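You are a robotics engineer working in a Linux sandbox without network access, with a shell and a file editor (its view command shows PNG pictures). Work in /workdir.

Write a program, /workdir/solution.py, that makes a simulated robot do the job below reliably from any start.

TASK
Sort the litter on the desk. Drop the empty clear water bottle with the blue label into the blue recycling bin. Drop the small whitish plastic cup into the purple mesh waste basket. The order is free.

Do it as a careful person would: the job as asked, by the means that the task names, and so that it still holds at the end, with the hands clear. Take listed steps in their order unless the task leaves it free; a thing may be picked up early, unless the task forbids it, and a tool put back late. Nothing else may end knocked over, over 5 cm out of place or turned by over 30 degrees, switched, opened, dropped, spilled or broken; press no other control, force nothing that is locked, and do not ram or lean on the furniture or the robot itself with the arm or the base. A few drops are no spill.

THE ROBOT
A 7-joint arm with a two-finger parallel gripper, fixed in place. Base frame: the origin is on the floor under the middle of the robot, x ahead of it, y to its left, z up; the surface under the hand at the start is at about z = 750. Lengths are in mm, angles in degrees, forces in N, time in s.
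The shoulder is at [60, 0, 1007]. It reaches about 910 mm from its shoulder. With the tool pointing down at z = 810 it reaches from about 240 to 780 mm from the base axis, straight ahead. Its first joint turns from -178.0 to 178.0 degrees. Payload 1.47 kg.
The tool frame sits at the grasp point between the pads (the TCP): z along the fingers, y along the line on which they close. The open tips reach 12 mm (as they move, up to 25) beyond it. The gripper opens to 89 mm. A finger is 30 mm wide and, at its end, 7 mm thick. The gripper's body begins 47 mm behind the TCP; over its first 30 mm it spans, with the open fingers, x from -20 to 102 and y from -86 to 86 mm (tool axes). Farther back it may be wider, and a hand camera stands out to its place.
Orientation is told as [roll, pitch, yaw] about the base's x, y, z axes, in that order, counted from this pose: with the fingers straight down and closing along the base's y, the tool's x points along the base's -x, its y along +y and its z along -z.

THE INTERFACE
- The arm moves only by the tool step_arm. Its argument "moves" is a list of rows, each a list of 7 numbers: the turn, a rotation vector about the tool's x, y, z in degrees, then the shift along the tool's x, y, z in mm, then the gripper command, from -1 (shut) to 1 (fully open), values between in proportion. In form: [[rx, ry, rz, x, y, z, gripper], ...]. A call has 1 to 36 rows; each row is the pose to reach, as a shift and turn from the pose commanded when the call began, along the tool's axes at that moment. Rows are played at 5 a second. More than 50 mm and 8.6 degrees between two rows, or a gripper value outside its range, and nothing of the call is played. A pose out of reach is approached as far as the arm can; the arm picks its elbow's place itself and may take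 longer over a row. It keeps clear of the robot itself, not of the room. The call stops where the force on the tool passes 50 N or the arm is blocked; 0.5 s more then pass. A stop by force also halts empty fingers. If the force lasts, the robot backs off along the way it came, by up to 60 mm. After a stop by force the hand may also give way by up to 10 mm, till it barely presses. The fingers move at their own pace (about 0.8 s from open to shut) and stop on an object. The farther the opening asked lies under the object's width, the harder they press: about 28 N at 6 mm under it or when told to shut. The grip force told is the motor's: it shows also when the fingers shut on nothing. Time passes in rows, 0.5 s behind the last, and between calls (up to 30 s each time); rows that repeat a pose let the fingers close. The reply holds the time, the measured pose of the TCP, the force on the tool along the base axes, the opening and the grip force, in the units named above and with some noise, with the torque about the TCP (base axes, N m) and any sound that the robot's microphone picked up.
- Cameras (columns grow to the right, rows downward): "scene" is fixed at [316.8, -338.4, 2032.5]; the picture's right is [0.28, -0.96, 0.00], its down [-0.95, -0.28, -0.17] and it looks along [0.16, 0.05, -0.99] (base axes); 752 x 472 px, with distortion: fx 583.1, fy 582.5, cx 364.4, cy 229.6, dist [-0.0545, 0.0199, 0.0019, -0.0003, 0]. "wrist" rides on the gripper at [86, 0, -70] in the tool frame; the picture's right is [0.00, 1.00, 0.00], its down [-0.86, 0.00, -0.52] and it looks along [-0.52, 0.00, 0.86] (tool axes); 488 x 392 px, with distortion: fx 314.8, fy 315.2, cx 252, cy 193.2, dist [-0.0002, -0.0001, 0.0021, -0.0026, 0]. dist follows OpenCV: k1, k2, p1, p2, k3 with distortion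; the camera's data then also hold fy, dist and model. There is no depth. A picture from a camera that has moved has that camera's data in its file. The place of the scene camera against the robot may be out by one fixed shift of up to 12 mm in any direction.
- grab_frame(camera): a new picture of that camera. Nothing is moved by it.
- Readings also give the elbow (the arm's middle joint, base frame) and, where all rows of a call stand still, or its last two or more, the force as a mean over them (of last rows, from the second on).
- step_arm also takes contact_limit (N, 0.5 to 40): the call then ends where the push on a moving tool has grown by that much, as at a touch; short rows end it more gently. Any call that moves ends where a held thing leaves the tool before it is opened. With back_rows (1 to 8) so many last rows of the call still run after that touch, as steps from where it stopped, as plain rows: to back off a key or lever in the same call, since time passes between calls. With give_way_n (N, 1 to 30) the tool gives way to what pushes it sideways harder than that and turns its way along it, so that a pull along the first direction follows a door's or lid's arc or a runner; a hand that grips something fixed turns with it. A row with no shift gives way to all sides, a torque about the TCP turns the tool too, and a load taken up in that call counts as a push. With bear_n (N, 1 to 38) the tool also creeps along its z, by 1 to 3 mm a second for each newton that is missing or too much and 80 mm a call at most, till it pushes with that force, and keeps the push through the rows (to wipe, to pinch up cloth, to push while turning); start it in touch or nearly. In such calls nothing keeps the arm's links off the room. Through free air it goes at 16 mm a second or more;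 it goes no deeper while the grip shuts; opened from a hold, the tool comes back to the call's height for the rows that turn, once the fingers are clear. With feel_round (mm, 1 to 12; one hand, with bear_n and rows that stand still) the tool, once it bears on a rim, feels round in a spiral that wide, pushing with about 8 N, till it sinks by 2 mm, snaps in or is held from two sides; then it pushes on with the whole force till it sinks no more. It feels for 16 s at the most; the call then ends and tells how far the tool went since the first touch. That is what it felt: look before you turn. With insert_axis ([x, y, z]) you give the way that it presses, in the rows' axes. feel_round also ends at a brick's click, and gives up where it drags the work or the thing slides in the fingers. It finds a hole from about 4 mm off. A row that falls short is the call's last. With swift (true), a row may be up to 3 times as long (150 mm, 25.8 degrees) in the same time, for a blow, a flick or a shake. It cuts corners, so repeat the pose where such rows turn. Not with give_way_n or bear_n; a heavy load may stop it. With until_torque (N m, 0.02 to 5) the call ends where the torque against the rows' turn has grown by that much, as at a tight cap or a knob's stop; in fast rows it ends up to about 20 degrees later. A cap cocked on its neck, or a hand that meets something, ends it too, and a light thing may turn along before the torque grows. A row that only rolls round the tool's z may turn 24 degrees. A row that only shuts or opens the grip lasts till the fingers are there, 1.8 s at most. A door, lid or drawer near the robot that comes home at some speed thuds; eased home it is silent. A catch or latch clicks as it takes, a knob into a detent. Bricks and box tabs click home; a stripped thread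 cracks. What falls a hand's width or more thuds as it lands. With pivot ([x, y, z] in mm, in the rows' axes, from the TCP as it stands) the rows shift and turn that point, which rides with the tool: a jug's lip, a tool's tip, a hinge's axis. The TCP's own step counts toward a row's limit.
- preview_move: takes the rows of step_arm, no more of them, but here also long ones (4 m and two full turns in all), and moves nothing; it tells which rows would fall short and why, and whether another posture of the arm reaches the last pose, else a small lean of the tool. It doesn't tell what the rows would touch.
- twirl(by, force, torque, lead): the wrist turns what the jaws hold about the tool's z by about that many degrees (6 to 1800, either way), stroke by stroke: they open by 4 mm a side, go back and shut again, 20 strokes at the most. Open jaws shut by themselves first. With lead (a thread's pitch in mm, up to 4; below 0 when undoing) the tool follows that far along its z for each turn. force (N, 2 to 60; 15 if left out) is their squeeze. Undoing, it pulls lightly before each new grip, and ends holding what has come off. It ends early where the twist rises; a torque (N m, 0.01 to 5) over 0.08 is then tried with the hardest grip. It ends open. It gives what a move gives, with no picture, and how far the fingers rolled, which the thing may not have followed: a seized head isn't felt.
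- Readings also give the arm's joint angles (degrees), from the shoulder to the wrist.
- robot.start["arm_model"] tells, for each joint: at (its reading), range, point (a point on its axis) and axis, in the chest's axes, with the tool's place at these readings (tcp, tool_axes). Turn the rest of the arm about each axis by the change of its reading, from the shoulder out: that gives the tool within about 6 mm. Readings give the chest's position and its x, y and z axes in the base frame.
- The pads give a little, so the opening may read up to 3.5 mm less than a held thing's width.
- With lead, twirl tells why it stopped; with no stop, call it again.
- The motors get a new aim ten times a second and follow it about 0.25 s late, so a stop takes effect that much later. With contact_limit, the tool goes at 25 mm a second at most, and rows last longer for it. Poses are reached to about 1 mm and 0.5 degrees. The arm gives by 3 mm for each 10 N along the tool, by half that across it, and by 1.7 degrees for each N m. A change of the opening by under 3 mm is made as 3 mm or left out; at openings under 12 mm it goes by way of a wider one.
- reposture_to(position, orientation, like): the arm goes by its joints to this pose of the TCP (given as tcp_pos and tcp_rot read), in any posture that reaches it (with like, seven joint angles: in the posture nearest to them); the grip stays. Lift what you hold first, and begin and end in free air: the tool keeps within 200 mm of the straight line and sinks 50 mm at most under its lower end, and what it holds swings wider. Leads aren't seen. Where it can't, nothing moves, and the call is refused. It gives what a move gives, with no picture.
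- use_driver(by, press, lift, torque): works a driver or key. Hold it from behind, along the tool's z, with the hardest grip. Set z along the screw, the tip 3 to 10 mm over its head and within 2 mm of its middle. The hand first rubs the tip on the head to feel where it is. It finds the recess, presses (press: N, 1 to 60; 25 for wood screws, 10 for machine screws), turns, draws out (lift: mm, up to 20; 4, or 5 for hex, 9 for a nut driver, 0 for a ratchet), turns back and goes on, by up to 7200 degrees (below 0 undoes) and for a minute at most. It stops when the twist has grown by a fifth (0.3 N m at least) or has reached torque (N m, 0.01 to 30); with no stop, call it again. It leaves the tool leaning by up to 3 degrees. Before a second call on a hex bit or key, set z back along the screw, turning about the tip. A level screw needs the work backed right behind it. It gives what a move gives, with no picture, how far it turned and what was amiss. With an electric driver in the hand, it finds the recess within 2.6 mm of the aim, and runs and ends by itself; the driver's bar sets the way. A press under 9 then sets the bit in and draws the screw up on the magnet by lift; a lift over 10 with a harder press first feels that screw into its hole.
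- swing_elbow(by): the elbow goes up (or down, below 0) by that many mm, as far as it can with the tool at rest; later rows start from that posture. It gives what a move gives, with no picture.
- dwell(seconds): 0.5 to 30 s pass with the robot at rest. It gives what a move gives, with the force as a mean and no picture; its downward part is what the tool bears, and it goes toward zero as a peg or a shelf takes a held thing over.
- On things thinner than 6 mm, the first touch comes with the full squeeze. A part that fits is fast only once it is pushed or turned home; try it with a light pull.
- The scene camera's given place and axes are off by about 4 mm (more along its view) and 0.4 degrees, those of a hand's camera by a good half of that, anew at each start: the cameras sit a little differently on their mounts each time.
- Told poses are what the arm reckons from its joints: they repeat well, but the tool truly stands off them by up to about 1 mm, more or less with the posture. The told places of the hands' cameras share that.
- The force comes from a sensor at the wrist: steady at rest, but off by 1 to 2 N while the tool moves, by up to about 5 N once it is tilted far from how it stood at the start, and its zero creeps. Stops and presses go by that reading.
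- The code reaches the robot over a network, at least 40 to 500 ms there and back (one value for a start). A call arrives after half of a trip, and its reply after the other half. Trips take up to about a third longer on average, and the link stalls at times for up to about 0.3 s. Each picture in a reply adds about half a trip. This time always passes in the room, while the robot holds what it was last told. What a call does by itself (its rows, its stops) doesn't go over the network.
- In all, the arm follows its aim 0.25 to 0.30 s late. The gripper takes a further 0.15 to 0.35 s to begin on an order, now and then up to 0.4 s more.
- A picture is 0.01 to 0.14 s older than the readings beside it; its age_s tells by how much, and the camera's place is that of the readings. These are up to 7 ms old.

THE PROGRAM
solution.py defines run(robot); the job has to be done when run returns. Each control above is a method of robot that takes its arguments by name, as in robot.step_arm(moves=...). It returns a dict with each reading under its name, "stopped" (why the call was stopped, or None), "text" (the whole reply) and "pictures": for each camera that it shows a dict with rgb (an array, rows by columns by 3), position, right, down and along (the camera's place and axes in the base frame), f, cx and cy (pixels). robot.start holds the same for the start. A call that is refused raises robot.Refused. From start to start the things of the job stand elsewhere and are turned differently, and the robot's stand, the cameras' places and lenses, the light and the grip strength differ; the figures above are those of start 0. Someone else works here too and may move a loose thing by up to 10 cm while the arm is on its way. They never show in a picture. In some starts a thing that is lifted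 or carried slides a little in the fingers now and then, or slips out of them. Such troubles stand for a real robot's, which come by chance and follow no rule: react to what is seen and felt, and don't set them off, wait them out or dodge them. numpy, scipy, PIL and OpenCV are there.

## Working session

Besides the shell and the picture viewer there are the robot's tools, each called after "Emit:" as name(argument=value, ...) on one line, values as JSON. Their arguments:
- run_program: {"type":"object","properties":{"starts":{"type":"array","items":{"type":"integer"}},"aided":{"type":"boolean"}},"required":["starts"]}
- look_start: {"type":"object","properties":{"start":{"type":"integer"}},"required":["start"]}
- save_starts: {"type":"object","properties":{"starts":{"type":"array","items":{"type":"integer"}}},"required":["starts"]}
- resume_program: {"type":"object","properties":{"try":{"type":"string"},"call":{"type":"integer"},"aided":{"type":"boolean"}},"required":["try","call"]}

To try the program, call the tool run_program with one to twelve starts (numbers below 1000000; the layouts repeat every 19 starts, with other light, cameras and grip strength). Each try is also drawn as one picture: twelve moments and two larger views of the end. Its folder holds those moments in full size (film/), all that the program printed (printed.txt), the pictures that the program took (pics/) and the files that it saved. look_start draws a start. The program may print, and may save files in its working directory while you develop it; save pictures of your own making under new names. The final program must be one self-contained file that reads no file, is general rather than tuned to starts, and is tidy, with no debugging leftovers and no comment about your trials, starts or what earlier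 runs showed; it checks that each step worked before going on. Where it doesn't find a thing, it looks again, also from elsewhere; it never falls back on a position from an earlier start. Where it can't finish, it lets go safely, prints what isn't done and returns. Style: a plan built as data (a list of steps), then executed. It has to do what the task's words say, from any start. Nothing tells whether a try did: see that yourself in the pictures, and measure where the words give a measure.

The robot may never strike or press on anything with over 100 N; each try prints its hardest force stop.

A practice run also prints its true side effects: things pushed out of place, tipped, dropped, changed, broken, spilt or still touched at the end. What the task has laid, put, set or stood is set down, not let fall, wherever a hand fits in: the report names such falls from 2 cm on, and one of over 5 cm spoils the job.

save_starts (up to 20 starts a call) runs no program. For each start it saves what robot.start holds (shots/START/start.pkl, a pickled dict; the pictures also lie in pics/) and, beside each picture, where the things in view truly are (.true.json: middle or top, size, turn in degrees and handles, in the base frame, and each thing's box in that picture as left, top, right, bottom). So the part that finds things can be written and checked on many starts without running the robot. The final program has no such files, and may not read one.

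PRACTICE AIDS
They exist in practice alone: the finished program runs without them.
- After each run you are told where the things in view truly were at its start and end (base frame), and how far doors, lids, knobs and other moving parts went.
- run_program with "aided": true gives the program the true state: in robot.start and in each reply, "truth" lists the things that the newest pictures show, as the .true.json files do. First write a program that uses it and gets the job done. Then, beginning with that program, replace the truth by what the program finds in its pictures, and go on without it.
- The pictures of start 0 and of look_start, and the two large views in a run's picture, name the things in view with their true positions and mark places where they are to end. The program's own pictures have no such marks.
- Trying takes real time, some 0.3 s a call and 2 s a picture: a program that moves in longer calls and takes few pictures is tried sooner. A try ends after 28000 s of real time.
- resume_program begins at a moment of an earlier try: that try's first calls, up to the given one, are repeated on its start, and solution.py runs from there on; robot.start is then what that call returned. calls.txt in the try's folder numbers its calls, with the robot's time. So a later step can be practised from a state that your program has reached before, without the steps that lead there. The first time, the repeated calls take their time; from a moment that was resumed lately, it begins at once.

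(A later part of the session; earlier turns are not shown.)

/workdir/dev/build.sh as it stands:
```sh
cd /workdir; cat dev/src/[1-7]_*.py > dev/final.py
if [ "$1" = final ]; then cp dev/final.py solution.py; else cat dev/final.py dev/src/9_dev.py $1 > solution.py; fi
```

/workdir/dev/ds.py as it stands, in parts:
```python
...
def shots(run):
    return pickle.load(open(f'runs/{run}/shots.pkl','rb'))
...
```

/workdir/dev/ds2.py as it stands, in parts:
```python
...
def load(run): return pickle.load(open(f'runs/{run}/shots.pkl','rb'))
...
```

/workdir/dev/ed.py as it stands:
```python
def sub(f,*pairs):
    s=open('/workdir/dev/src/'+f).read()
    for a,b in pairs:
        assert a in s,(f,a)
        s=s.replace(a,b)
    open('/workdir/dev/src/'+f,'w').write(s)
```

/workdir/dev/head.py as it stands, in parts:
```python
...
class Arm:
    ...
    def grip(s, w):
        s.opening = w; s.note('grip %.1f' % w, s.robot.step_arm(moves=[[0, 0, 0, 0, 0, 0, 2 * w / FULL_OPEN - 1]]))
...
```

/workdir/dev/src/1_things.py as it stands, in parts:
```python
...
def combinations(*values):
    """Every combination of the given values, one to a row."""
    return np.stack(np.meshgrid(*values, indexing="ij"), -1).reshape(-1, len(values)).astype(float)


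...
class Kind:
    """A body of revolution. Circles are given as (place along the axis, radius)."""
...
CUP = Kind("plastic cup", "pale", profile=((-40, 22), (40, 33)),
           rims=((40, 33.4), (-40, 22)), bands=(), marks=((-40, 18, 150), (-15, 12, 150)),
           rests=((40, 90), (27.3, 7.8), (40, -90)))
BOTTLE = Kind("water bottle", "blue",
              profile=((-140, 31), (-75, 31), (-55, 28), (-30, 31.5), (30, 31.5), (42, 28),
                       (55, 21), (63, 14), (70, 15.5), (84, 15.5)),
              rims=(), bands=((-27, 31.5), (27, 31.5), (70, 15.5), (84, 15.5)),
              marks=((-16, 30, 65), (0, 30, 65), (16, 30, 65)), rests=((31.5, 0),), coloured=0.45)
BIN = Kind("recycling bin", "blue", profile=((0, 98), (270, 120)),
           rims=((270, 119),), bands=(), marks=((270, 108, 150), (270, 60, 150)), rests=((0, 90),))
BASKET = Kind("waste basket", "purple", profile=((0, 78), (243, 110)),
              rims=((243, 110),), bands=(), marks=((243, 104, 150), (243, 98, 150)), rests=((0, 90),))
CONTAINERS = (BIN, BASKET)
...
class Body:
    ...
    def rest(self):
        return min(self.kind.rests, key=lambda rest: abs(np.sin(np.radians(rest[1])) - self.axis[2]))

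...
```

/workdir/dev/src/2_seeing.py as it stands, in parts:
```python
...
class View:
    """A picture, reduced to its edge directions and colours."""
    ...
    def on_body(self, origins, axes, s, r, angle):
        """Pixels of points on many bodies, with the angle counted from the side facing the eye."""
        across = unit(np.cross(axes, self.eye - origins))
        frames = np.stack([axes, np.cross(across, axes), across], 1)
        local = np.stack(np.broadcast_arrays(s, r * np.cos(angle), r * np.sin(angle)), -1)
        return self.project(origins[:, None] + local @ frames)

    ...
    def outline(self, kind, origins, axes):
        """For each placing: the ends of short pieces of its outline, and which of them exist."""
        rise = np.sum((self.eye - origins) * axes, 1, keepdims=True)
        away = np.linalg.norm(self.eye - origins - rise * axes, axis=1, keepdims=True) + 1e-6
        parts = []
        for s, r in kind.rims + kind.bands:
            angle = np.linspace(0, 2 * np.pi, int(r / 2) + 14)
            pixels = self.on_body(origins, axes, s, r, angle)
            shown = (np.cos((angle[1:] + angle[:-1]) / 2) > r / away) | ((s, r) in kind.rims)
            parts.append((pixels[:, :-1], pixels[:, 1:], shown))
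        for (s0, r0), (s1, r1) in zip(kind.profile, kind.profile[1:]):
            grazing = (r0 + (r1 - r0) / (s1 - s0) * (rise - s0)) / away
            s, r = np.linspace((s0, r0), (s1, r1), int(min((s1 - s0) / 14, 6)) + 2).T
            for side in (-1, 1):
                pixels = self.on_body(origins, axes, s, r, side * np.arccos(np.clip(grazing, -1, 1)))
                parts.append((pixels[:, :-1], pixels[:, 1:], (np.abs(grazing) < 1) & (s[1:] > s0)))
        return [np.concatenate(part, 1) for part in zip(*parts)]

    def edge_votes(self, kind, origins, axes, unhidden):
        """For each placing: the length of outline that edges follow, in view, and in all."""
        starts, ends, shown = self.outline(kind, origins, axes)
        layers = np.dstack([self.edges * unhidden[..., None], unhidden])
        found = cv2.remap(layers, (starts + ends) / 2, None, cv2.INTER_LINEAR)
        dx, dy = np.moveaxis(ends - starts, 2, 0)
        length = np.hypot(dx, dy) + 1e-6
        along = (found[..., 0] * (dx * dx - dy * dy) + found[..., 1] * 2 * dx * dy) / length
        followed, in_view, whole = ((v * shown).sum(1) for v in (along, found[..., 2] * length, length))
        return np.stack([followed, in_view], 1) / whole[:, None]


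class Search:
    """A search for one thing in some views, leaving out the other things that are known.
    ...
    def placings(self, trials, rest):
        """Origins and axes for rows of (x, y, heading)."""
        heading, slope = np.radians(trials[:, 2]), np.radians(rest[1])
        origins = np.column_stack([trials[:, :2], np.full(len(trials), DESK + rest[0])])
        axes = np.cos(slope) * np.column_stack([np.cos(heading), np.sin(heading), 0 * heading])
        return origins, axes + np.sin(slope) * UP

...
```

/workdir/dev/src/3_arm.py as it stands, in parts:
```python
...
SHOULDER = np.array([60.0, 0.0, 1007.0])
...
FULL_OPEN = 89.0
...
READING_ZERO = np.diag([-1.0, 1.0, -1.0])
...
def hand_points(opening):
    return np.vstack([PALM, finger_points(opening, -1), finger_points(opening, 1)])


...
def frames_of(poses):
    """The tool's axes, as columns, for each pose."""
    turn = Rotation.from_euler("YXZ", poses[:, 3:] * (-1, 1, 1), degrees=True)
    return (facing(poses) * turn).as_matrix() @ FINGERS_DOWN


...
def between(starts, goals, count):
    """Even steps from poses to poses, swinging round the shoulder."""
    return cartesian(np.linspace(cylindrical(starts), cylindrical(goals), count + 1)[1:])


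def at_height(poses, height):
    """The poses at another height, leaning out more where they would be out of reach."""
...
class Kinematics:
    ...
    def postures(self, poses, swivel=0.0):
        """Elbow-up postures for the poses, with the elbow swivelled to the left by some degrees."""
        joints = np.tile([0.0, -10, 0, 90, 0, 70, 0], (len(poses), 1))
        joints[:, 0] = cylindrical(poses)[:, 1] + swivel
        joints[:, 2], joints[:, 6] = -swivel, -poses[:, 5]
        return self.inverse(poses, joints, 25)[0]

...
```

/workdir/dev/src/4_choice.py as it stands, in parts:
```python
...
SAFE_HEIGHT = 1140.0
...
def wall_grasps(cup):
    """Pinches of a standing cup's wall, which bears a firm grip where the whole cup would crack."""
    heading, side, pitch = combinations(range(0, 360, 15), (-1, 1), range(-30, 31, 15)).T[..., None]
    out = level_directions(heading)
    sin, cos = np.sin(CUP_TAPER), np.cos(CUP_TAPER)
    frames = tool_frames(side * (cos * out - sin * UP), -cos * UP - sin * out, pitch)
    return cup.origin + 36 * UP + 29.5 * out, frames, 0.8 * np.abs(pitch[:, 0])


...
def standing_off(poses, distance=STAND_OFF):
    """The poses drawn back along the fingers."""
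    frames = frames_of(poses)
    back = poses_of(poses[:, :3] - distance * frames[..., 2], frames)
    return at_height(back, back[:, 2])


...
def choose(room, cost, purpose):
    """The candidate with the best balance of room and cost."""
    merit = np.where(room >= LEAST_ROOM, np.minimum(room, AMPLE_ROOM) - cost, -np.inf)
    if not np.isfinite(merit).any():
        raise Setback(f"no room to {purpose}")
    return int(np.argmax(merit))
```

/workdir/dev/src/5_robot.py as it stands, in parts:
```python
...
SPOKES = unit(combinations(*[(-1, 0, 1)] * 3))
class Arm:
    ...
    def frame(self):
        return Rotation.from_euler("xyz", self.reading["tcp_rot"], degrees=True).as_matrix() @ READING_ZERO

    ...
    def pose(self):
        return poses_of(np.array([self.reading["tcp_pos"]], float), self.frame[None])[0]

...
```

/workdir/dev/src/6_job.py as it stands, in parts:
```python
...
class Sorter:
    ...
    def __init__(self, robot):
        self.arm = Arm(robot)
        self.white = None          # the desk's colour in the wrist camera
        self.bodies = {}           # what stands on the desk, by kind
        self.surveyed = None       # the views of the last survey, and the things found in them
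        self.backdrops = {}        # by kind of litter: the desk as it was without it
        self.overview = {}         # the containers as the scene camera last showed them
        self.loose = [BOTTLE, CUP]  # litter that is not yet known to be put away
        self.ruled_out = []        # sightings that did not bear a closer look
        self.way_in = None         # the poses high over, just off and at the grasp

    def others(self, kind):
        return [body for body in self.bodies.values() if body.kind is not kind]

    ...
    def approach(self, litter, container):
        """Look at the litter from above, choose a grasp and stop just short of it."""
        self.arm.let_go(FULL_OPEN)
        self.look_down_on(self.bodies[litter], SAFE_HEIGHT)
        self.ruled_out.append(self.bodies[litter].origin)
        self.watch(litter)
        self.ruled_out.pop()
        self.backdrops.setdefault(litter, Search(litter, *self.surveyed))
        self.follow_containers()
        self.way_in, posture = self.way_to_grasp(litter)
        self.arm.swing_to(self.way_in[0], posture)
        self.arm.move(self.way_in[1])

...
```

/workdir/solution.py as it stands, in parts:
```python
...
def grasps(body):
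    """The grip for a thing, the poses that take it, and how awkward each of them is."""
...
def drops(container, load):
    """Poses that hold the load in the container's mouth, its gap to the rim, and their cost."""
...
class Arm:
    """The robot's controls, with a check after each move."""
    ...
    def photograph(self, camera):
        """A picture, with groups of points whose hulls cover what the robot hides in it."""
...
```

View /workdir/runs/020_start112/film.png

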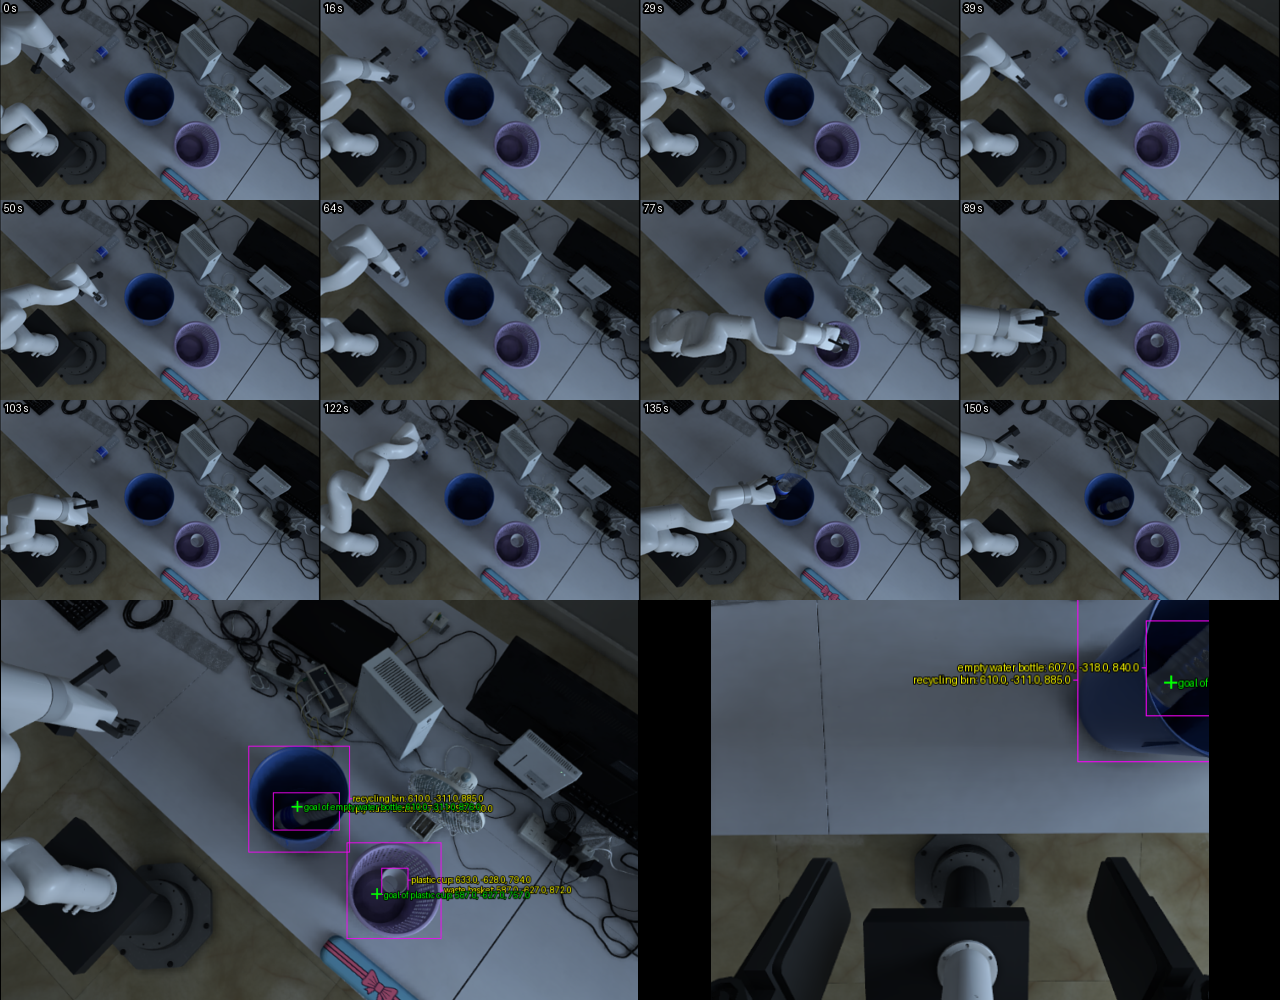

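```bash
cd /workdir && cp -r dev/src dev/src_v2 && (python3 -m pyflakes dev/final.py 2>&1 | head); awk 'length>100 {print FILENAME":"FNR": "length": "$0}' dev/src/[1-7]_*.py | sed 's#dev/src/##'; cat dev/ed.py
```

```text
python3.13: No module named pyflakes
1_things.py:60: 102:               rims=((243, 110),), bands=(), marks=((243, 104, 150), (243, 98, 150)), rests=((0, 90),))
1_things.py:74: 101:         return min(self.kind.rests, key=lambda rest: abs(np.sin(np.radians(rest[1])) - self.axis[2]))
2_seeing.py:76: 105:         return cv2.remap(layers, self.on_body(origins, axes, s, r, angle), None, cv2.INTER_LINEAR).sum(1)
2_seeing.py:92: 101:                 pixels = self.on_body(origins, axes, s, r, side * np.arccos(np.clip(grazing, -1, 1)))
2_seeing.py:104: 104:         followed, in_view, whole = ((v * shown).sum(1) for v in (along, found[..., 2] * length, length))
2_seeing.py:132: 107:         batches = [self.placings(batch, rest) for batch in np.array_split(trials, len(trials) // 3000 + 1)]
2_seeing.py:134: 101:                               for view, mask in zip(self.views, self.masks)) for batch in batches]).T
2_seeing.py:141: 101:         """How well each trial agrees with the views, from 0 to 1. Little in view counts for less."""
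2_seeing.py:161: 109:         trials = (places[free, None] + combinations([0], [0], np.arange(0, 360, turn or 360))).reshape(-1, 3)
3_arm.py:22: 104:     return combinations(*(np.linspace(low, high, int(abs(high - low) / 25) + 2) for low, high in spans))
3_arm.py:47: 113:     return np.concatenate([SHOULDER[0] + radius * np.cos(azimuth), radius * np.sin(azimuth), poses[..., 2:]], -1)
3_arm.py:136: 104:         """Centres and radii of balls that cover the arm, followed by points that ride with the tool."""
4_choice.py:58: 101:     return positions, frames, (0.4 * np.abs(roll) + 0.15 * np.abs(pitch) + 0.2 * np.abs(place))[:, 0]
4_choice.py:94: 109:     lean, spin, depth, short = combinations(range(30, 81, 10), (-60, -30, 0, 30, 60), (70, 35, 0), (0, 30)).T
5_robot.py:19: 107:         return Rotation.from_euler("xyz", self.reading["tcp_rot"], degrees=True).as_matrix() @ READING_ZERO
5_robot.py:35: 102:         rows = np.column_stack([turns, shifts, np.full(len(turns), 2 * self.opening / FULL_OPEN - 1)])
5_robot.py:45: 101:             path = np.linalg.norm(np.diff(between(pose, goal, 50)[:, :3], axis=0), axis=1).max() * 50
5_robot.py:65: 101:         """Close the fingers step by step until the grip is firm; tell whether they hold anything."""
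5_robot.py:93: 109:         reading = Rotation.from_matrix(frames_of(pose[None])[0] @ READING_ZERO).as_euler("xyz", degrees=True)
5_robot.py:95: 108:             self.reading = self.robot.reposture_to(position=pose[:3].tolist(), orientation=reading.tolist(),
5_robot.py:114: 111:         covers = [self.pose[:3] + (part[:, None] + 3 * SPOKES).reshape(-1, 3) @ self.frame.T for part in parts]
6_job.py:73: 110:                     self.bodies[kind], self.overview[kind] = replace(known, origin=known.origin + shift), seen
6_job.py:102: 104:         route = np.stack([at_height(standing_off(poses, 200), SAFE_HEIGHT), standing_off(poses), poses])
6_job.py:104: 106:         room = self.arm.model.room(route, joints, hand_points(self.arm.grip.opening), self.others(litter))
6_job.py:132: 106:         room = self.arm.model.room(route, joints, hand_points(self.arm.grip.opening), self.others(litter))
7_plan.py:50: 104:         chore = {other.action: place for place, other in enumerate(plan) if other.litter is step.litter}
def sub(f,*pairs):
    s=open('/workdir/dev/src/'+f).read()
    for a,b in pairs:
        assert a in s,(f,a)
        s=s.replace(a,b)
    open('/workdir/dev/src/'+f,'w').write(s)
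```

```bash
cd /workdir && cat > /tmp/tidy.py <<'EOF'
import sys; sys.path.insert(0,'/workdir/dev')
from ed import sub
sub('1_things.py',
('''BASKET = Kind("waste basket", "purple", profile=((0, 78), (243, 110)),
              rims=((243, 110),), bands=(), marks=((243, 104, 150), (243, 98, 150)), rests=((0, 90),))''',
'''BASKET = Kind("waste basket", "purple", profile=((0, 78), (243, 110)), rims=((243, 110),),
              bands=(), marks=((243, 104, 150), (243, 98, 150)), rests=((0, 90),))'''),
('''BIN = Kind("recycling bin", "blue", profile=((0, 98), (270, 120)),
           rims=((270, 119),), bands=(), marks=((270, 108, 150), (270, 60, 150)), rests=((0, 90),))''',
'''BIN = Kind("recycling bin", "blue", profile=((0, 98), (270, 120)), rims=((270, 119),),
           bands=(), marks=((270, 108, 150), (270, 60, 150)), rests=((0, 90),))'''),
('''        return min(self.kind.rests, key=lambda rest: abs(np.sin(np.radians(rest[1])) - self.axis[2]))''',
'''        slope = np.degrees(np.arcsin(np.clip(self.axis[2], -1, 1)))
        return min(self.kind.rests, key=lambda rest: abs(rest[1] - slope))'''))
sub('2_seeing.py',
('''        return cv2.remap(layers, self.on_body(origins, axes, s, r, angle), None, cv2.INTER_LINEAR).sum(1)''',
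'''        pixels = self.on_body(origins, axes, s, r, angle)
        return cv2.remap(layers, pixels, None, cv2.INTER_LINEAR).sum(1)'''),
('''            for side in (-1, 1):
                pixels = self.on_body(origins, axes, s, r, side * np.arccos(np.clip(grazing, -1, 1)))
''','''            angle = np.arccos(np.clip(grazing, -1, 1))
            for side in (-1, 1):
                pixels = self.on_body(origins, axes, s, r, side * angle)
'''),
('''        """For each placing: the length of outline that edges follow, in view, and in all."""''',
'''        """For each placing: the shares of its outline that edges follow and that are in view."""'''),
('''        followed, in_view, whole = ((v * shown).sum(1) for v in (along, found[..., 2] * length, length))
''','''        followed, in_view, whole = (np.stack([along, found[..., 2] * length, length]) * shown).sum(2)
'''.replace('(np.stack([along, found[..., 2] * length, length]) * shown).sum(2)','np.sum(shown * [along, found[..., 2] * length, length], 2)')),
('''        batches = [self.placings(batch, rest) for batch in np.array_split(trials, len(trials) // 3000 + 1)]
        return np.vstack([sum(count(view, self.kind, *batch, mask)
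                              for view, mask in zip(self.views, self.masks)) for batch in batches]).T''',
'''        sums = []
        for batch in np.array_split(trials, len(trials) // 3000 + 1):
            origins, axes = self.placings(batch, rest)
            sums.append(sum(count(view, self.kind, origins, axes, mask)
                            for view, mask in zip(self.views, self.masks)))
        return np.vstack(sums).T'''),
('''        """How well each trial agrees with the views, from 0 to 1. Little in view counts for less."""''',
'''        """How well each trial agrees with the views, from 0 to 1; less if little is in view."""'''),
('''        trials = (places[free, None] + combinations([0], [0], np.arange(0, 360, turn or 360))).reshape(-1, 3)
''','''        headings = combinations([0], [0], np.arange(0, 360, turn or 360))
        trials = (places[free, None] + headings).reshape(-1, 3)
'''))
sub('3_arm.py',
('''    return combinations(*(np.linspace(low, high, int(abs(high - low) / 25) + 2) for low, high in spans))''',
'''    return combinations(*(np.linspace(a, b, int(abs(b - a) / 25) + 2) for a, b in spans))'''),
('''    return np.concatenate([SHOULDER[0] + radius * np.cos(azimuth), radius * np.sin(azimuth), poses[..., 2:]], -1)''',
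'''    x, y = SHOULDER[0] + radius * np.cos(azimuth), radius * np.sin(azimuth)
    return np.concatenate([x, y, poses[..., 2:]], -1)'''),
('''        """Centres and radii of balls that cover the arm, followed by points that ride with the tool."""''',
'''        """Centres and radii of balls that cover the arm, then of points that ride with the tool."""'''.replace('then of points that ride with the tool','then of points the tool carries')))
sub('4_choice.py',
('''    return positions, frames, (0.4 * np.abs(roll) + 0.15 * np.abs(pitch) + 0.2 * np.abs(place))[:, 0]''',
'''    return positions, frames, np.abs(choices) @ (0.2, 0, 0.4, 0.15)'''),
('''    lean, spin, depth, short = combinations(range(30, 81, 10), (-60, -30, 0, 30, 60), (70, 35, 0), (0, 30)).T
''','''    choices = combinations(range(30, 81, 10), range(-60, 61, 30), (70, 35, 0), (0, 30))
    lean, spin, depth, short = choices.T
'''),
('''    """Pinches of a standing cup's wall, which bears a firm grip where the whole cup would crack."""''',
'''    """Pinches of a standing cup's wall, which hold it firmly without squeezing it out of shape."""'''))
sub('5_robot.py',
('''        return Rotation.from_euler("xyz", self.reading["tcp_rot"], degrees=True).as_matrix() @ READING_ZERO''',
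'''        turn = Rotation.from_euler("xyz", self.reading["tcp_rot"], degrees=True)
        return turn.as_matrix() @ READING_ZERO'''),
('''        rows = np.column_stack([turns, shifts, np.full(len(turns), 2 * self.opening / FULL_OPEN - 1)])
''','''        commands = np.full(len(turns), 2 * self.opening / FULL_OPEN - 1)
        rows = np.column_stack([turns, shifts, commands])
'''),
('''            path = np.linalg.norm(np.diff(between(pose, goal, 50)[:, :3], axis=0), axis=1).max() * 50
''','''            strides = np.diff(between(pose, goal, 50)[:, :3], axis=0)
            path = 50 * np.linalg.norm(strides, axis=1).max()
'''),
('''        """Close the fingers step by step until the grip is firm; tell whether they hold anything."""''',
'''        """Close the fingers step by step until the grip is firm; tell if they hold anything."""'''),
('''        reading = Rotation.from_matrix(frames_of(pose[None])[0] @ READING_ZERO).as_euler("xyz", degrees=True)
        try:
            self.reading = self.robot.reposture_to(position=pose[:3].tolist(), orientation=reading.tolist(),
                                                   like=posture.tolist())
''','''        turn = Rotation.from_matrix(frames_of(pose[None])[0] @ READING_ZERO)
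        try:
            self.reading = self.robot.reposture_to(
                position=pose[:3].tolist(), orientation=turn.as_euler("xyz", degrees=True).tolist(),
                like=posture.tolist())
'''),
('''        covers = [self.pose[:3] + (part[:, None] + 3 * SPOKES).reshape(-1, 3) @ self.frame.T for part in parts]
''','''        swollen = [(part[:, None] + 3 * SPOKES).reshape(-1, 3) for part in parts]
        covers = [self.pose[:3] + part @ self.frame.T for part in swollen]
'''))
sub('6_job.py',
('''                    self.bodies[kind], self.overview[kind] = replace(known, origin=known.origin + shift), seen
''','''                    self.bodies[kind] = replace(known, origin=known.origin + shift)
                    self.overview[kind] = seen
'''),
('''        route = np.stack([at_height(standing_off(poses, 200), SAFE_HEIGHT), standing_off(poses), poses])
        joints = self.arm.model.postures(route[0], swivel)
        room = self.arm.model.room(route, joints, hand_points(self.arm.grip.opening), self.others(litter))
''','''        high = at_height(standing_off(poses, 200), SAFE_HEIGHT)
        route = np.stack([high, standing_off(poses), poses])
        joints, hand = self.arm.model.postures(high, swivel), hand_points(self.arm.grip.opening)
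        room = self.arm.model.room(route, joints, hand, self.others(litter))
'''),
('''        room = self.arm.model.room(route, joints, hand_points(self.arm.grip.opening), self.others(litter))
        best = choose(np.where''','''        hand = hand_points(self.arm.grip.opening)
        room = self.arm.model.room(route, joints, hand, self.others(litter))
        best = choose(np.where'''),
('''        self.white = None          # the desk's colour in the wrist camera
        self.bodies = {}           # what stands on the desk, by kind
        self.surveyed = None       # the views of the last survey, and the things found in them
        self.backdrops = {}        # by kind of litter: the desk as it was without it
        self.overview = {}         # the containers as the scene camera last showed them
        self.loose = [BOTTLE, CUP]  # litter that is not yet known to be put away
        self.ruled_out = []        # sightings that did not bear a closer look
        self.way_in = None         # the poses high over, just off and at the grasp
''','''        self.white = None           # the desk's colour in the wrist camera
        self.bodies = {}            # what stands on the desk, by kind
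        self.surveyed = None        # the views of the last survey, and the things found in them
        self.backdrops = {}         # by kind of litter: the desk as it was without it
        self.overview = {}          # the containers as the scene camera last showed them
        self.loose = [BOTTLE, CUP]  # litter that is not yet known to be put away
        self.ruled_out = []         # sightings that did not bear a closer look
        self.way_in = None          # the poses high over, just off and at the grasp
'''))
sub('7_plan.py',
('''        chore = {other.action: place for place, other in enumerate(plan) if other.litter is step.litter}
''','''        chore = {other.action: place for place, other in enumerate(plan)
                 if other.litter is step.litter}
'''))
EOF
python3 /tmp/tidy.py && sh dev/build.sh final && awk 'length>100 {print FNR": "length": "$0}' solution.py
python3 - <<'EOF'
import ast,re
src=open('/workdir/solution.py').read()
t=ast.parse(src)
names=set()
for n in ast.walk(t):
    if isinstance(n,(ast.FunctionDef,ast.ClassDef)): names.add(n.name)
    if isinstance(n,ast.Name) and isinstance(n.ctx,ast.Store): names.add(n.id)
    if isinstance(n,ast.alias): names.add(n.asname or n.name)
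    if isinstance(n,ast.Attribute) and isinstance(n.ctx,ast.Store): names.add(n.attr)
for n in sorted(names):
    if len(re.findall(r'\b'+n+r'\b',src))<2: print('unused?',n)
print([w for w in ('truth','open(','pickle','start 0','run 0','debug') if w in src])
EOF
grep -n -i "trial" solution.py | head -30; sed -n 1,30p dev/ds2.py
```

```text
unused? run
[]
230:    def placings(self, trials, rest):
232:        heading, slope = np.radians(trials[:, 2]), np.radians(rest[1])
233:        origins = np.column_stack([trials[:, :2], np.full(len(trials), DESK + rest[0])])
237:    def votes(self, count, trials, rest):
240:        for batch in np.array_split(trials, len(trials) // 3000 + 1):
246:    def colour_share(self, trials, rest):
247:        coloured, in_view = self.votes(View.colour_votes, trials, rest)
250:    def fit(self, trials, rest):
251:        """How well each trial agrees with the views, from 0 to 1; less if little is in view."""
252:        followed, in_view = self.votes(View.edge_votes, trials, rest)
254:        fits = agreement * np.minimum(self.colour_share(trials, rest) + 0.2, 1)
257:            fits[hopeful] -= 1.5 * np.maximum(self.backdrop.fit(trials[hopeful], rest) - 0.08, 0)
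272:        trials = (places[free, None] + headings).reshape(-1, 3)
275:            fits = self.fit(trials, rest)
276:            leaders = trials[np.argsort(-fits)[:40]]
277:            trials = np.unique((leaders[:, None] + scale * nudges).reshape(-1, 3), axis=0)
import sys,time,pickle,glob; sys.path.insert(0,'dev')
from ds import sheet,gam,mont
from final import *
def load(run): return pickle.load(open(f'runs/{run}/shots.pkl','rb'))
class FakeRobot:
    def grab_frame(s,camera): return dict(pictures=dict(wrist=s.pic))
def view(D,s):
    a=Arm.__new__(Arm); a.reading=s['reading']; a.load=s['load']; a.robot=FakeRobot(); a.robot.pic=s['pic']; p,c=a.photograph('wrist'); return View(p,D['white'],c)
def draw(v,pic,bodies=()):
    im=gam(np.array(pic['rgb'])); im[v.open==0]=im[v.open==0]//2+np.uint8([40,0,0])
    for b in bodies:
        A,B,sh=v.outline(b.kind,b.origin[None],b.axis[None])
        for q in ((A+B)/2)[sh]:
            if np.abs(q).max()<2000: cv2.circle(im,tuple(int(round(x)) for x in q),1,(255,255,0),-1)
    return im
```

```bash
cd /workdir && sed -i 's/\btrials\b/guesses/g; s/each trial agrees/each guess agrees/' dev/src/2_seeing.py && python3 - <<'EOF'
import sys; sys.path.insert(0,'/workdir/dev')
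from ed import sub
sub('6_job.py',('''        self.ruled_out.append(self.bodies[litter].origin)
''','''        self.ruled_out.append(self.bodies[litter].origin)  # unless the closer look bears it out
'''))
EOF
sh dev/build.sh final; awk 'length>100 {print FNR": "length": "$0}' solution.py
cat dev/src_v2/[1-7]_*.py > /tmp/oldfinal.py
python3 - <<'EOF'
import sys,pickle,numpy as np
sys.path[:0]=['/tmp','/workdir/dev']
import oldfinal as O, final as N
D=pickle.load(open('/workdir/runs/020_start112/shots.pkl','rb'))
class FR:
    def grab_frame(s,camera): return dict(pictures=dict(wrist=s.pic))
out=[]
for M in (O,N):
    vs=[]
    for s in D['shots'][:6]:
        a=M.Arm.__new__(M.Arm); a.reading=s['reading']; a.load=s['load']; a.robot=FR(); a.robot.pic=s['pic']; p,c=a.photograph('wrist'); vs.append(M.View(p,D['white'],c))
    bs=[]
    for k in (M.BIN,M.BASKET,M.BOTTLE,M.CUP):
        bs.append(M.Search(k,vs,bs).best(M.DESK_AREA,4.0))
    g=M.grasps(bs[2]); d=M.drops(bs[0],M.PALM*0.3)
    out.append([b.origin for b in bs]+[b.axis for b in bs]+[np.array([b.rest for b in bs])]+list(g[1:])+list(d))
print([float(np.abs(a-b).max()) for a,b in zip(*out)])
EOF
```

```text
[0.0, 0.0, 0.0, 0.0, 0.0, 0.0, 0.0, 0.0, 0.0, 0.0, 0.0, 0.0, 0.0, 0.0]
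```

Emit:
run_program(starts=[200,201,202,203,204,205,206,207,208,209])

```text
start 200: the program ran to its end; ended at 133 s after 79 calls; force stops 0; side effects: none; picture: runs/021_start200/film.png
truly, at the start (base frame, mm): empty water bottle middle [660.0, 219.0, 781.0], turned 89.0 degrees; recycling bin middle [483.0, -222.0, 885.0], turned -76.0 degrees; plastic cup middle [490.0, -1.0, 790.0], turned 91.0 degrees; waste basket middle [603.0, -522.0, 872.0], turned 81.0 degrees
truly, at the end (base frame, mm): empty water bottle middle [483.0, -239.0, 850.0], turned 8.0 degrees; recycling bin middle [483.0, -222.0, 885.0], turned -76.0 degrees; plastic cup middle [632.0, -501.0, 794.0], turned 48.0 degrees; waste basket middle [603.0, -522.0, 872.0], turned 81.0 degrees
truly, parts that move: small power strip switch turns from -12 (shut) to 12 (open) degrees: 12 at the start, 12 to 12 on the way, 12 at the end; fan rotor turns from 0 (shut) to 360 (open) degrees: -0 at the start, -0 to -0 on the way, -0 at the end; fan head turns from -6 (shut) to 35 (open) degrees: -0.3 at the start, -0.3 to -0.3 on the way, -0.3 at the end; fan speed dial turns from 0 (shut) to 90 (open) degrees: 0 at the start, 0 to 0 on the way, 0 at the end; fan clip lever turns from 0 (shut) to 26 (open) degrees: -0 at the start, -0 to -0 on the way, -0 at the end
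Done: dropped the plastic cup into the waste basket.
Done: dropped the water bottle into the recycling bin.

start 201: the program ran to its end; ended at 121 s after 91 calls; force stops 0; side effects: none; picture: runs/021_start201/film.png
truly, at the start (base frame, mm): empty water bottle middle [660.0, 219.0, 781.0], turned 89.0 degrees; recycling bin middle [610.0, -150.0, 885.0], turned -90.0 degrees; plastic cup middle [416.0, -152.0, 790.0], turned 114.0 degrees; waste basket middle [584.0, -444.0, 872.0], turned -105.0 degrees
truly, at the end (base frame, mm): empty water bottle middle [620.0, -156.0, 849.0], turned 9.0 degrees; recycling bin middle [610.0, -150.0, 885.0], turned -90.0 degrees; plastic cup middle [567.0, -489.0, 794.0], turned 128.0 degrees; waste basket middle [584.0, -444.0, 872.0], turned -105.0 degrees
truly, parts that move: fan rotor turns from 0 (shut) to 360 (open) degrees: -0 at the start, -0 to -0 on the way, -0 at the end; fan head turns from -6 (shut) to 35 (open) degrees: -0.3 at the start, -0.3 to -0.3 on the way, -0.3 at the end; fan speed dial turns from 0 (shut) to 90 (open) degrees: 0 at the start, 0 to 0 on the way, 0 at the end; fan clip lever turns from 0 (shut) to 26 (open) degrees: -0 at the start, -0 to -0 on the way, -0 at the end; small power strip switch turns from -12 (shut) to 12 (open) degrees: 12 at the start, 12 to 12 on the way, 12 at the end
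grasp (plastic cup): the plastic cup has moved
Done: dropped the plastic cup into the waste basket.
Done: dropped the water bottle into the recycling bin.

start 202: the program ran to its end; ended at 127 s after 79 calls; force stops 0; side effects: none; picture: runs/021_start202/film.png
truly, at the start (base frame, mm): empty water bottle middle [610.0, 219.0, 781.0], turned 89.0 degrees; recycling bin middle [488.0, -76.0, 885.0], turned -115.0 degrees; plastic cup middle [414.0, 228.0, 790.0], turned 89.0 degrees; waste basket middle [525.0, -495.0, 872.0], turned 0.0 degrees
truly, at the end (base frame, mm): empty water bottle middle [504.0, -73.0, 853.0], turned 3.0 degrees; recycling bin middle [488.0, -76.0, 885.0], turned -115.0 degrees; plastic cup middle [553.0, -492.0, 794.0], turned 39.0 degrees; waste basket middle [525.0, -495.0, 872.0], turned 0.0 degrees
truly, parts that move: small power strip switch turns from -12 (shut) to 12 (open) degrees: 12 at the start, 12 to 12 on the way, 12 at the end; fan rotor turns from 0 (shut) to 360 (open) degrees: -0 at the start, -0 to -0 on the way, -0 at the end; fan head turns from -6 (shut) to 35 (open) degrees: -0.3 at the start, -0.3 to -0.3 on the way, -0.3 at the end; fan speed dial turns from 0 (shut) to 90 (open) degrees: 0 at the start, 0 to 0 on the way, 0 at the end; fan clip lever turns from 0 (shut) to 26 (open) degrees: -0 at the start, -0 to -0 on the way, -0 at the end
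Done: dropped the plastic cup into the waste basket.
Done: dropped the water bottle into the recycling bin.

start 203: the program ran to its end; ended at 120 s after 79 calls; force stops 0; side effects: none; picture: runs/021_start203/film.png
truly, at the start (base frame, mm): empty water bottle middle [660.0, 219.0, 781.0], turned 89.0 degrees; recycling bin middle [610.0, -150.0, 885.0], turned -90.0 degrees; plastic cup middle [421.0, 80.0, 790.0], turned 172.0 degrees; waste basket middle [571.0, -510.0, 872.0], turned -103.0 degrees
truly, at the end (base frame, mm): empty water bottle middle [621.0, -159.0, 852.0], turned 21.0 degrees; recycling bin middle [610.0, -150.0, 885.0], turned -90.0 degrees; plastic cup middle [607.0, -506.0, 794.0], turned 107.0 degrees; waste basket middle [571.0, -510.0, 872.0], turned -103.0 degrees
truly, parts that move: fan rotor turns from 0 (shut) to 360 (open) degrees: -0 at the start, -0 to -0 on the way, -0 at the end; fan head turns from -6 (shut) to 35 (open) degrees: -0.3 at the start, -0.3 to -0.3 on the way, -0.3 at the end; fan speed dial turns from 0 (shut) to 90 (open) degrees: 0 at the start, 0 to 0 on the way, 0 at the end; fan clip lever turns from 0 (shut) to 26 (open) degrees: -0 at the start, -0 to -0 on the way, -0 at the end; small power strip switch turns from -12 (shut) to 12 (open) degrees: 12 at the start, 12 to 12 on the way, 12 at the end
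Done: dropped the plastic cup into the waste basket.
Done: dropped the water bottle into the recycling bin.

start 204: the program ran to its end; ended at 125 s after 79 calls; force stops 0; side effects: none; picture: runs/021_start204/film.png
truly, at the start (base frame, mm): empty water bottle middle [710.0, 269.0, 781.0], turned 89.0 degrees; recycling bin middle [620.0, -26.0, 885.0], turned 77.0 degrees; plastic cup middle [479.0, 215.0, 790.0], turned -90.0 degrees; waste basket middle [583.0, -374.0, 872.0], turned 76.0 degrees
truly, at the end (base frame, mm): empty water bottle middle [631.0, -30.0, 849.0], turned 11.0 degrees; recycling bin middle [621.0, -26.0, 885.0], turned 77.0 degrees; plastic cup middle [618.0, -347.0, 794.0], turned 174.0 degrees; waste basket middle [583.0, -374.0, 872.0], turned 76.0 degrees
truly, parts that move: fan rotor turns from 0 (shut) to 360 (open) degrees: -0 at the start, -0 to -0 on the way, -0 at the end; fan head turns from -6 (shut) to 35 (open) degrees: -0.3 at the start, -0.3 to -0.3 on the way, -0.3 at the end; fan speed dial turns from 0 (shut) to 90 (open) degrees: 0 at the start, 0 to 0 on the way, 0 at the end; fan clip lever turns from 0 (shut) to 26 (open) degrees: -0 at the start, -0 to -0 on the way, -0 at the end; small power strip switch turns from -12 (shut) to 12 (open) degrees: 12 at the start, 12 to 12 on the way, 12 at the end
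Done: dropped the plastic cup into the waste basket.
Done: dropped the water bottle into the recycling bin.

start 205: the program ran to its end; ended at 128 s after 79 calls; force stops 0; side effects: none; picture: runs/021_start205/film.png
truly, at the start (base frame, mm): empty water bottle middle [610.0, 219.0, 781.0], turned 89.0 degrees; recycling bin middle [560.0, -150.0, 885.0], turned -90.0 degrees; plastic cup middle [338.0, -156.0, 790.0], turned 142.0 degrees; waste basket middle [482.0, -542.0, 872.0], turned 176.0 degrees
truly, at the end (base frame, mm): empty water bottle middle [562.0, -152.0, 839.0], turned 10.0 degrees; recycling bin middle [560.0, -150.0, 885.0], turned -90.0 degrees; plastic cup middle [495.0, -531.0, 783.0], turned 146.0 degrees; waste basket middle [482.0, -542.0, 872.0], turned 176.0 degrees
truly, parts that move: fan rotor turns from 0 (shut) to 360 (open) degrees: -0 at the start, -0 to -0 on the way, -0 at the end; fan head turns from -6 (shut) to 35 (open) degrees: -0.3 at the start, -0.3 to -0.3 on the way, -0.3 at the end; fan speed dial turns from 0 (shut) to 90 (open) degrees: 0 at the start, 0 to 0 on the way, 0 at the end; fan clip lever turns from 0 (shut) to 26 (open) degrees: -0 at the start, -0 to -0 on the way, -0 at the end; small power strip switch turns from -12 (shut) to 12 (open) degrees: 12 at the start, 12 to 12 on the way, 12 at the end
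Done: dropped the plastic cup into the waste basket.
Done: dropped the water bottle into the recycling bin.

start 206: the program ran to its end; ended at 140 s after 79 calls; force stops 0; side effects: none; picture: runs/021_start206/film.png
truly, at the start (base frame, mm): empty water bottle middle [610.0, 219.0, 781.0], turned 89.0 degrees; recycling bin middle [540.0, -71.0, 885.0], turned -175.0 degrees; plastic cup middle [335.0, -84.0, 790.0], turned -149.0 degrees; waste basket middle [464.0, -353.0, 872.0], turned 73.0 degrees
truly, at the end (base frame, mm): empty water bottle middle [552.0, -75.0, 851.0], turned 12.0 degrees; recycling bin middle [540.0, -71.0, 885.0], turned -175.0 degrees; plastic cup middle [458.0, -399.0, 794.0], turned -142.0 degrees; waste basket middle [464.0, -353.0, 872.0], turned 73.0 degrees
truly, parts that move: fan rotor turns from 0 (shut) to 360 (open) degrees: -0 at the start, -0 to -0 on the way, -0 at the end; fan head turns from -6 (shut) to 35 (open) degrees: -0.3 at the start, -0.3 to -0.3 on the way, -0.3 at the end; fan clip lever turns from 0 (shut) to 26 (open) degrees: -0 at the start, -0 to -0 on the way, -0 at the end; small power strip switch turns from -12 (shut) to 12 (open) degrees: 12 at the start, 12 to 12 on the way, 12 at the end
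Done: dropped the plastic cup into the waste basket.
Done: dropped the water bottle into the recycling bin.

start 207: the program ran to its end; ended at 134 s after 79 calls; force stops 0; side effects: none; picture: runs/021_start207/film.png
truly, at the start (base frame, mm): empty water bottle middle [710.0, 169.0, 781.0], turned 89.0 degrees; recycling bin middle [610.0, -311.0, 885.0], turned -4.0 degrees; plastic cup middle [389.0, -28.0, 790.0], turned -56.0 degrees; waste basket middle [587.0, -627.0, 872.0], turned -18.0 degrees
truly, at the end (base frame, mm): empty water bottle middle [620.0, -318.0, 850.0], turned -19.0 degrees; recycling bin middle [610.0, -311.0, 885.0], turned -4.0 degrees; plastic cup middle [633.0, -626.0, 794.0], turned -156.0 degrees; waste basket middle [587.0, -627.0, 872.0], turned -18.0 degrees
truly, parts that move: fan rotor turns from 0 (shut) to 360 (open) degrees: -0 at the start, -0 to -0 on the way, -0 at the end; fan head turns from -6 (shut) to 35 (open) degrees: -0.3 at the start, -0.3 to -0.3 on the way, -0.3 at the end; fan speed dial turns from 0 (shut) to 90 (open) degrees: 0 at the start, 0 to 0 on the way, 0 at the end; fan clip lever turns from 0 (shut) to 26 (open) degrees: -0 at the start, -0 to -0 on the way, -0 at the end; small power strip switch turns from -12 (shut) to 12 (open) degrees: 12 at the start, 12 to 12 on the way, 12 at the end
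Done: dropped the plastic cup into the waste basket.
Done: dropped the water bottle into the recycling bin.

start 208: the program ran to its end; ended at 110 s after 79 calls; force stops 0; side effects: none; picture: runs/021_start208/film.png
truly, at the start (base frame, mm): empty water bottle middle [610.0, 169.0, 781.0], turned 89.0 degrees; recycling bin middle [491.0, -256.0, 885.0], turned -171.0 degrees; plastic cup middle [388.0, 159.0, 790.0], turned 45.0 degrees; waste basket middle [524.0, -519.0, 872.0], turned 0.0 degrees
truly, at the end (base frame, mm): empty water bottle middle [501.0, -262.0, 849.0], turned -3.0 degrees; recycling bin middle [491.0, -256.0, 885.0], turned -171.0 degrees; plastic cup middle [568.0, -531.0, 794.0], turned -48.0 degrees; waste basket middle [524.0, -519.0, 872.0], turned 0.0 degrees
truly, parts that move: fan rotor turns from 0 (shut) to 360 (open) degrees: -0 at the start, -0 to -0 on the way, -0 at the end; fan head turns from -6 (shut) to 35 (open) degrees: -0.3 at the start, -0.3 to -0.3 on the way, -0.3 at the end; fan speed dial turns from 0 (shut) to 90 (open) degrees: 0 at the start, 0 to 0 on the way, 0 at the end; fan clip lever turns from 0 (shut) to 26 (open) degrees: -0 at the start, -0 to -0 on the way, -0 at the end; small power strip switch turns from -12 (shut) to 12 (open) degrees: 12 at the start, 12 to 12 on the way, 12 at the end
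Done: dropped the plastic cup into the waste basket.
Done: dropped the water bottle into the recycling bin.

start 209: the program ran to its end; ended at 123 s after 92 calls; force stops 0; side effects: none; picture: runs/021_start209/film.png
truly, at the start (base frame, mm): empty water bottle middle [660.0, 169.0, 781.0], turned 89.0 degrees; recycling bin middle [610.0, -200.0, 885.0], turned -90.0 degrees; plastic cup middle [442.0, 0.0, 790.0], turned 134.0 degrees; waste basket middle [531.0, -640.0, 872.0], turned 84.0 degrees
truly, at the end (base frame, mm): empty water bottle middle [612.0, -201.0, 838.0], turned 17.0 degrees; recycling bin middle [610.0, -200.0, 885.0], turned -90.0 degrees; plastic cup middle [577.0, -643.0, 794.0], turned 27.0 degrees; waste basket middle [531.0, -640.0, 872.0], turned 84.0 degrees
truly, parts that move: small power strip switch turns from -12 (shut) to 12 (open) degrees: 12 at the start, 12 to 12 on the way, 12 at the end; fan rotor turns from 0 (shut) to 360 (open) degrees: -0 at the start, -0 to -0 on the way, -0 at the end; fan head turns from -6 (shut) to 35 (open) degrees: -0.3 at the start, -0.3 to -0.3 on the way, -0.3 at the end; fan speed dial turns from 0 (shut) to 90 (open) degrees: 0 at the start, 0 to 0 on the way, 0 at the end; fan clip lever turns from 0 (shut) to 26 (open) degrees: -0 at the start, -0 to -0 on the way, -0 at the end
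grasp (plastic cup): the plastic cup has moved
Done: dropped the plastic cup into the waste basket.
Done: dropped the water bottle into the recycling bin.
```

```bash
cd /workdir && cat > dev/ends.py <<'EOF'
import sys,glob,numpy as np,cv2
fs=sorted(glob.glob(f'runs/{sys.argv[1]}_*/film.png')); ims=[]
for f in fs:
    im=cv2.imread(f)[600:1000,:640]; im=(255*(im/255.)**0.7).astype(np.uint8); im=cv2.resize(im,(512,320),interpolation=cv2.INTER_AREA)
    cv2.putText(im,f.split('/')[1],(5,310),0,0.6,(0,0,255),2); ims.append(im)
while len(ims)%3: ims.append(0*ims[0])
cv2.imwrite('dev/ends.png',np.vstack([np.hstack(ims[i:i+3]) for i in range(0,len(ims),3)]))
EOF
python3 dev/ends.py 021
```

```text
(no output)
```

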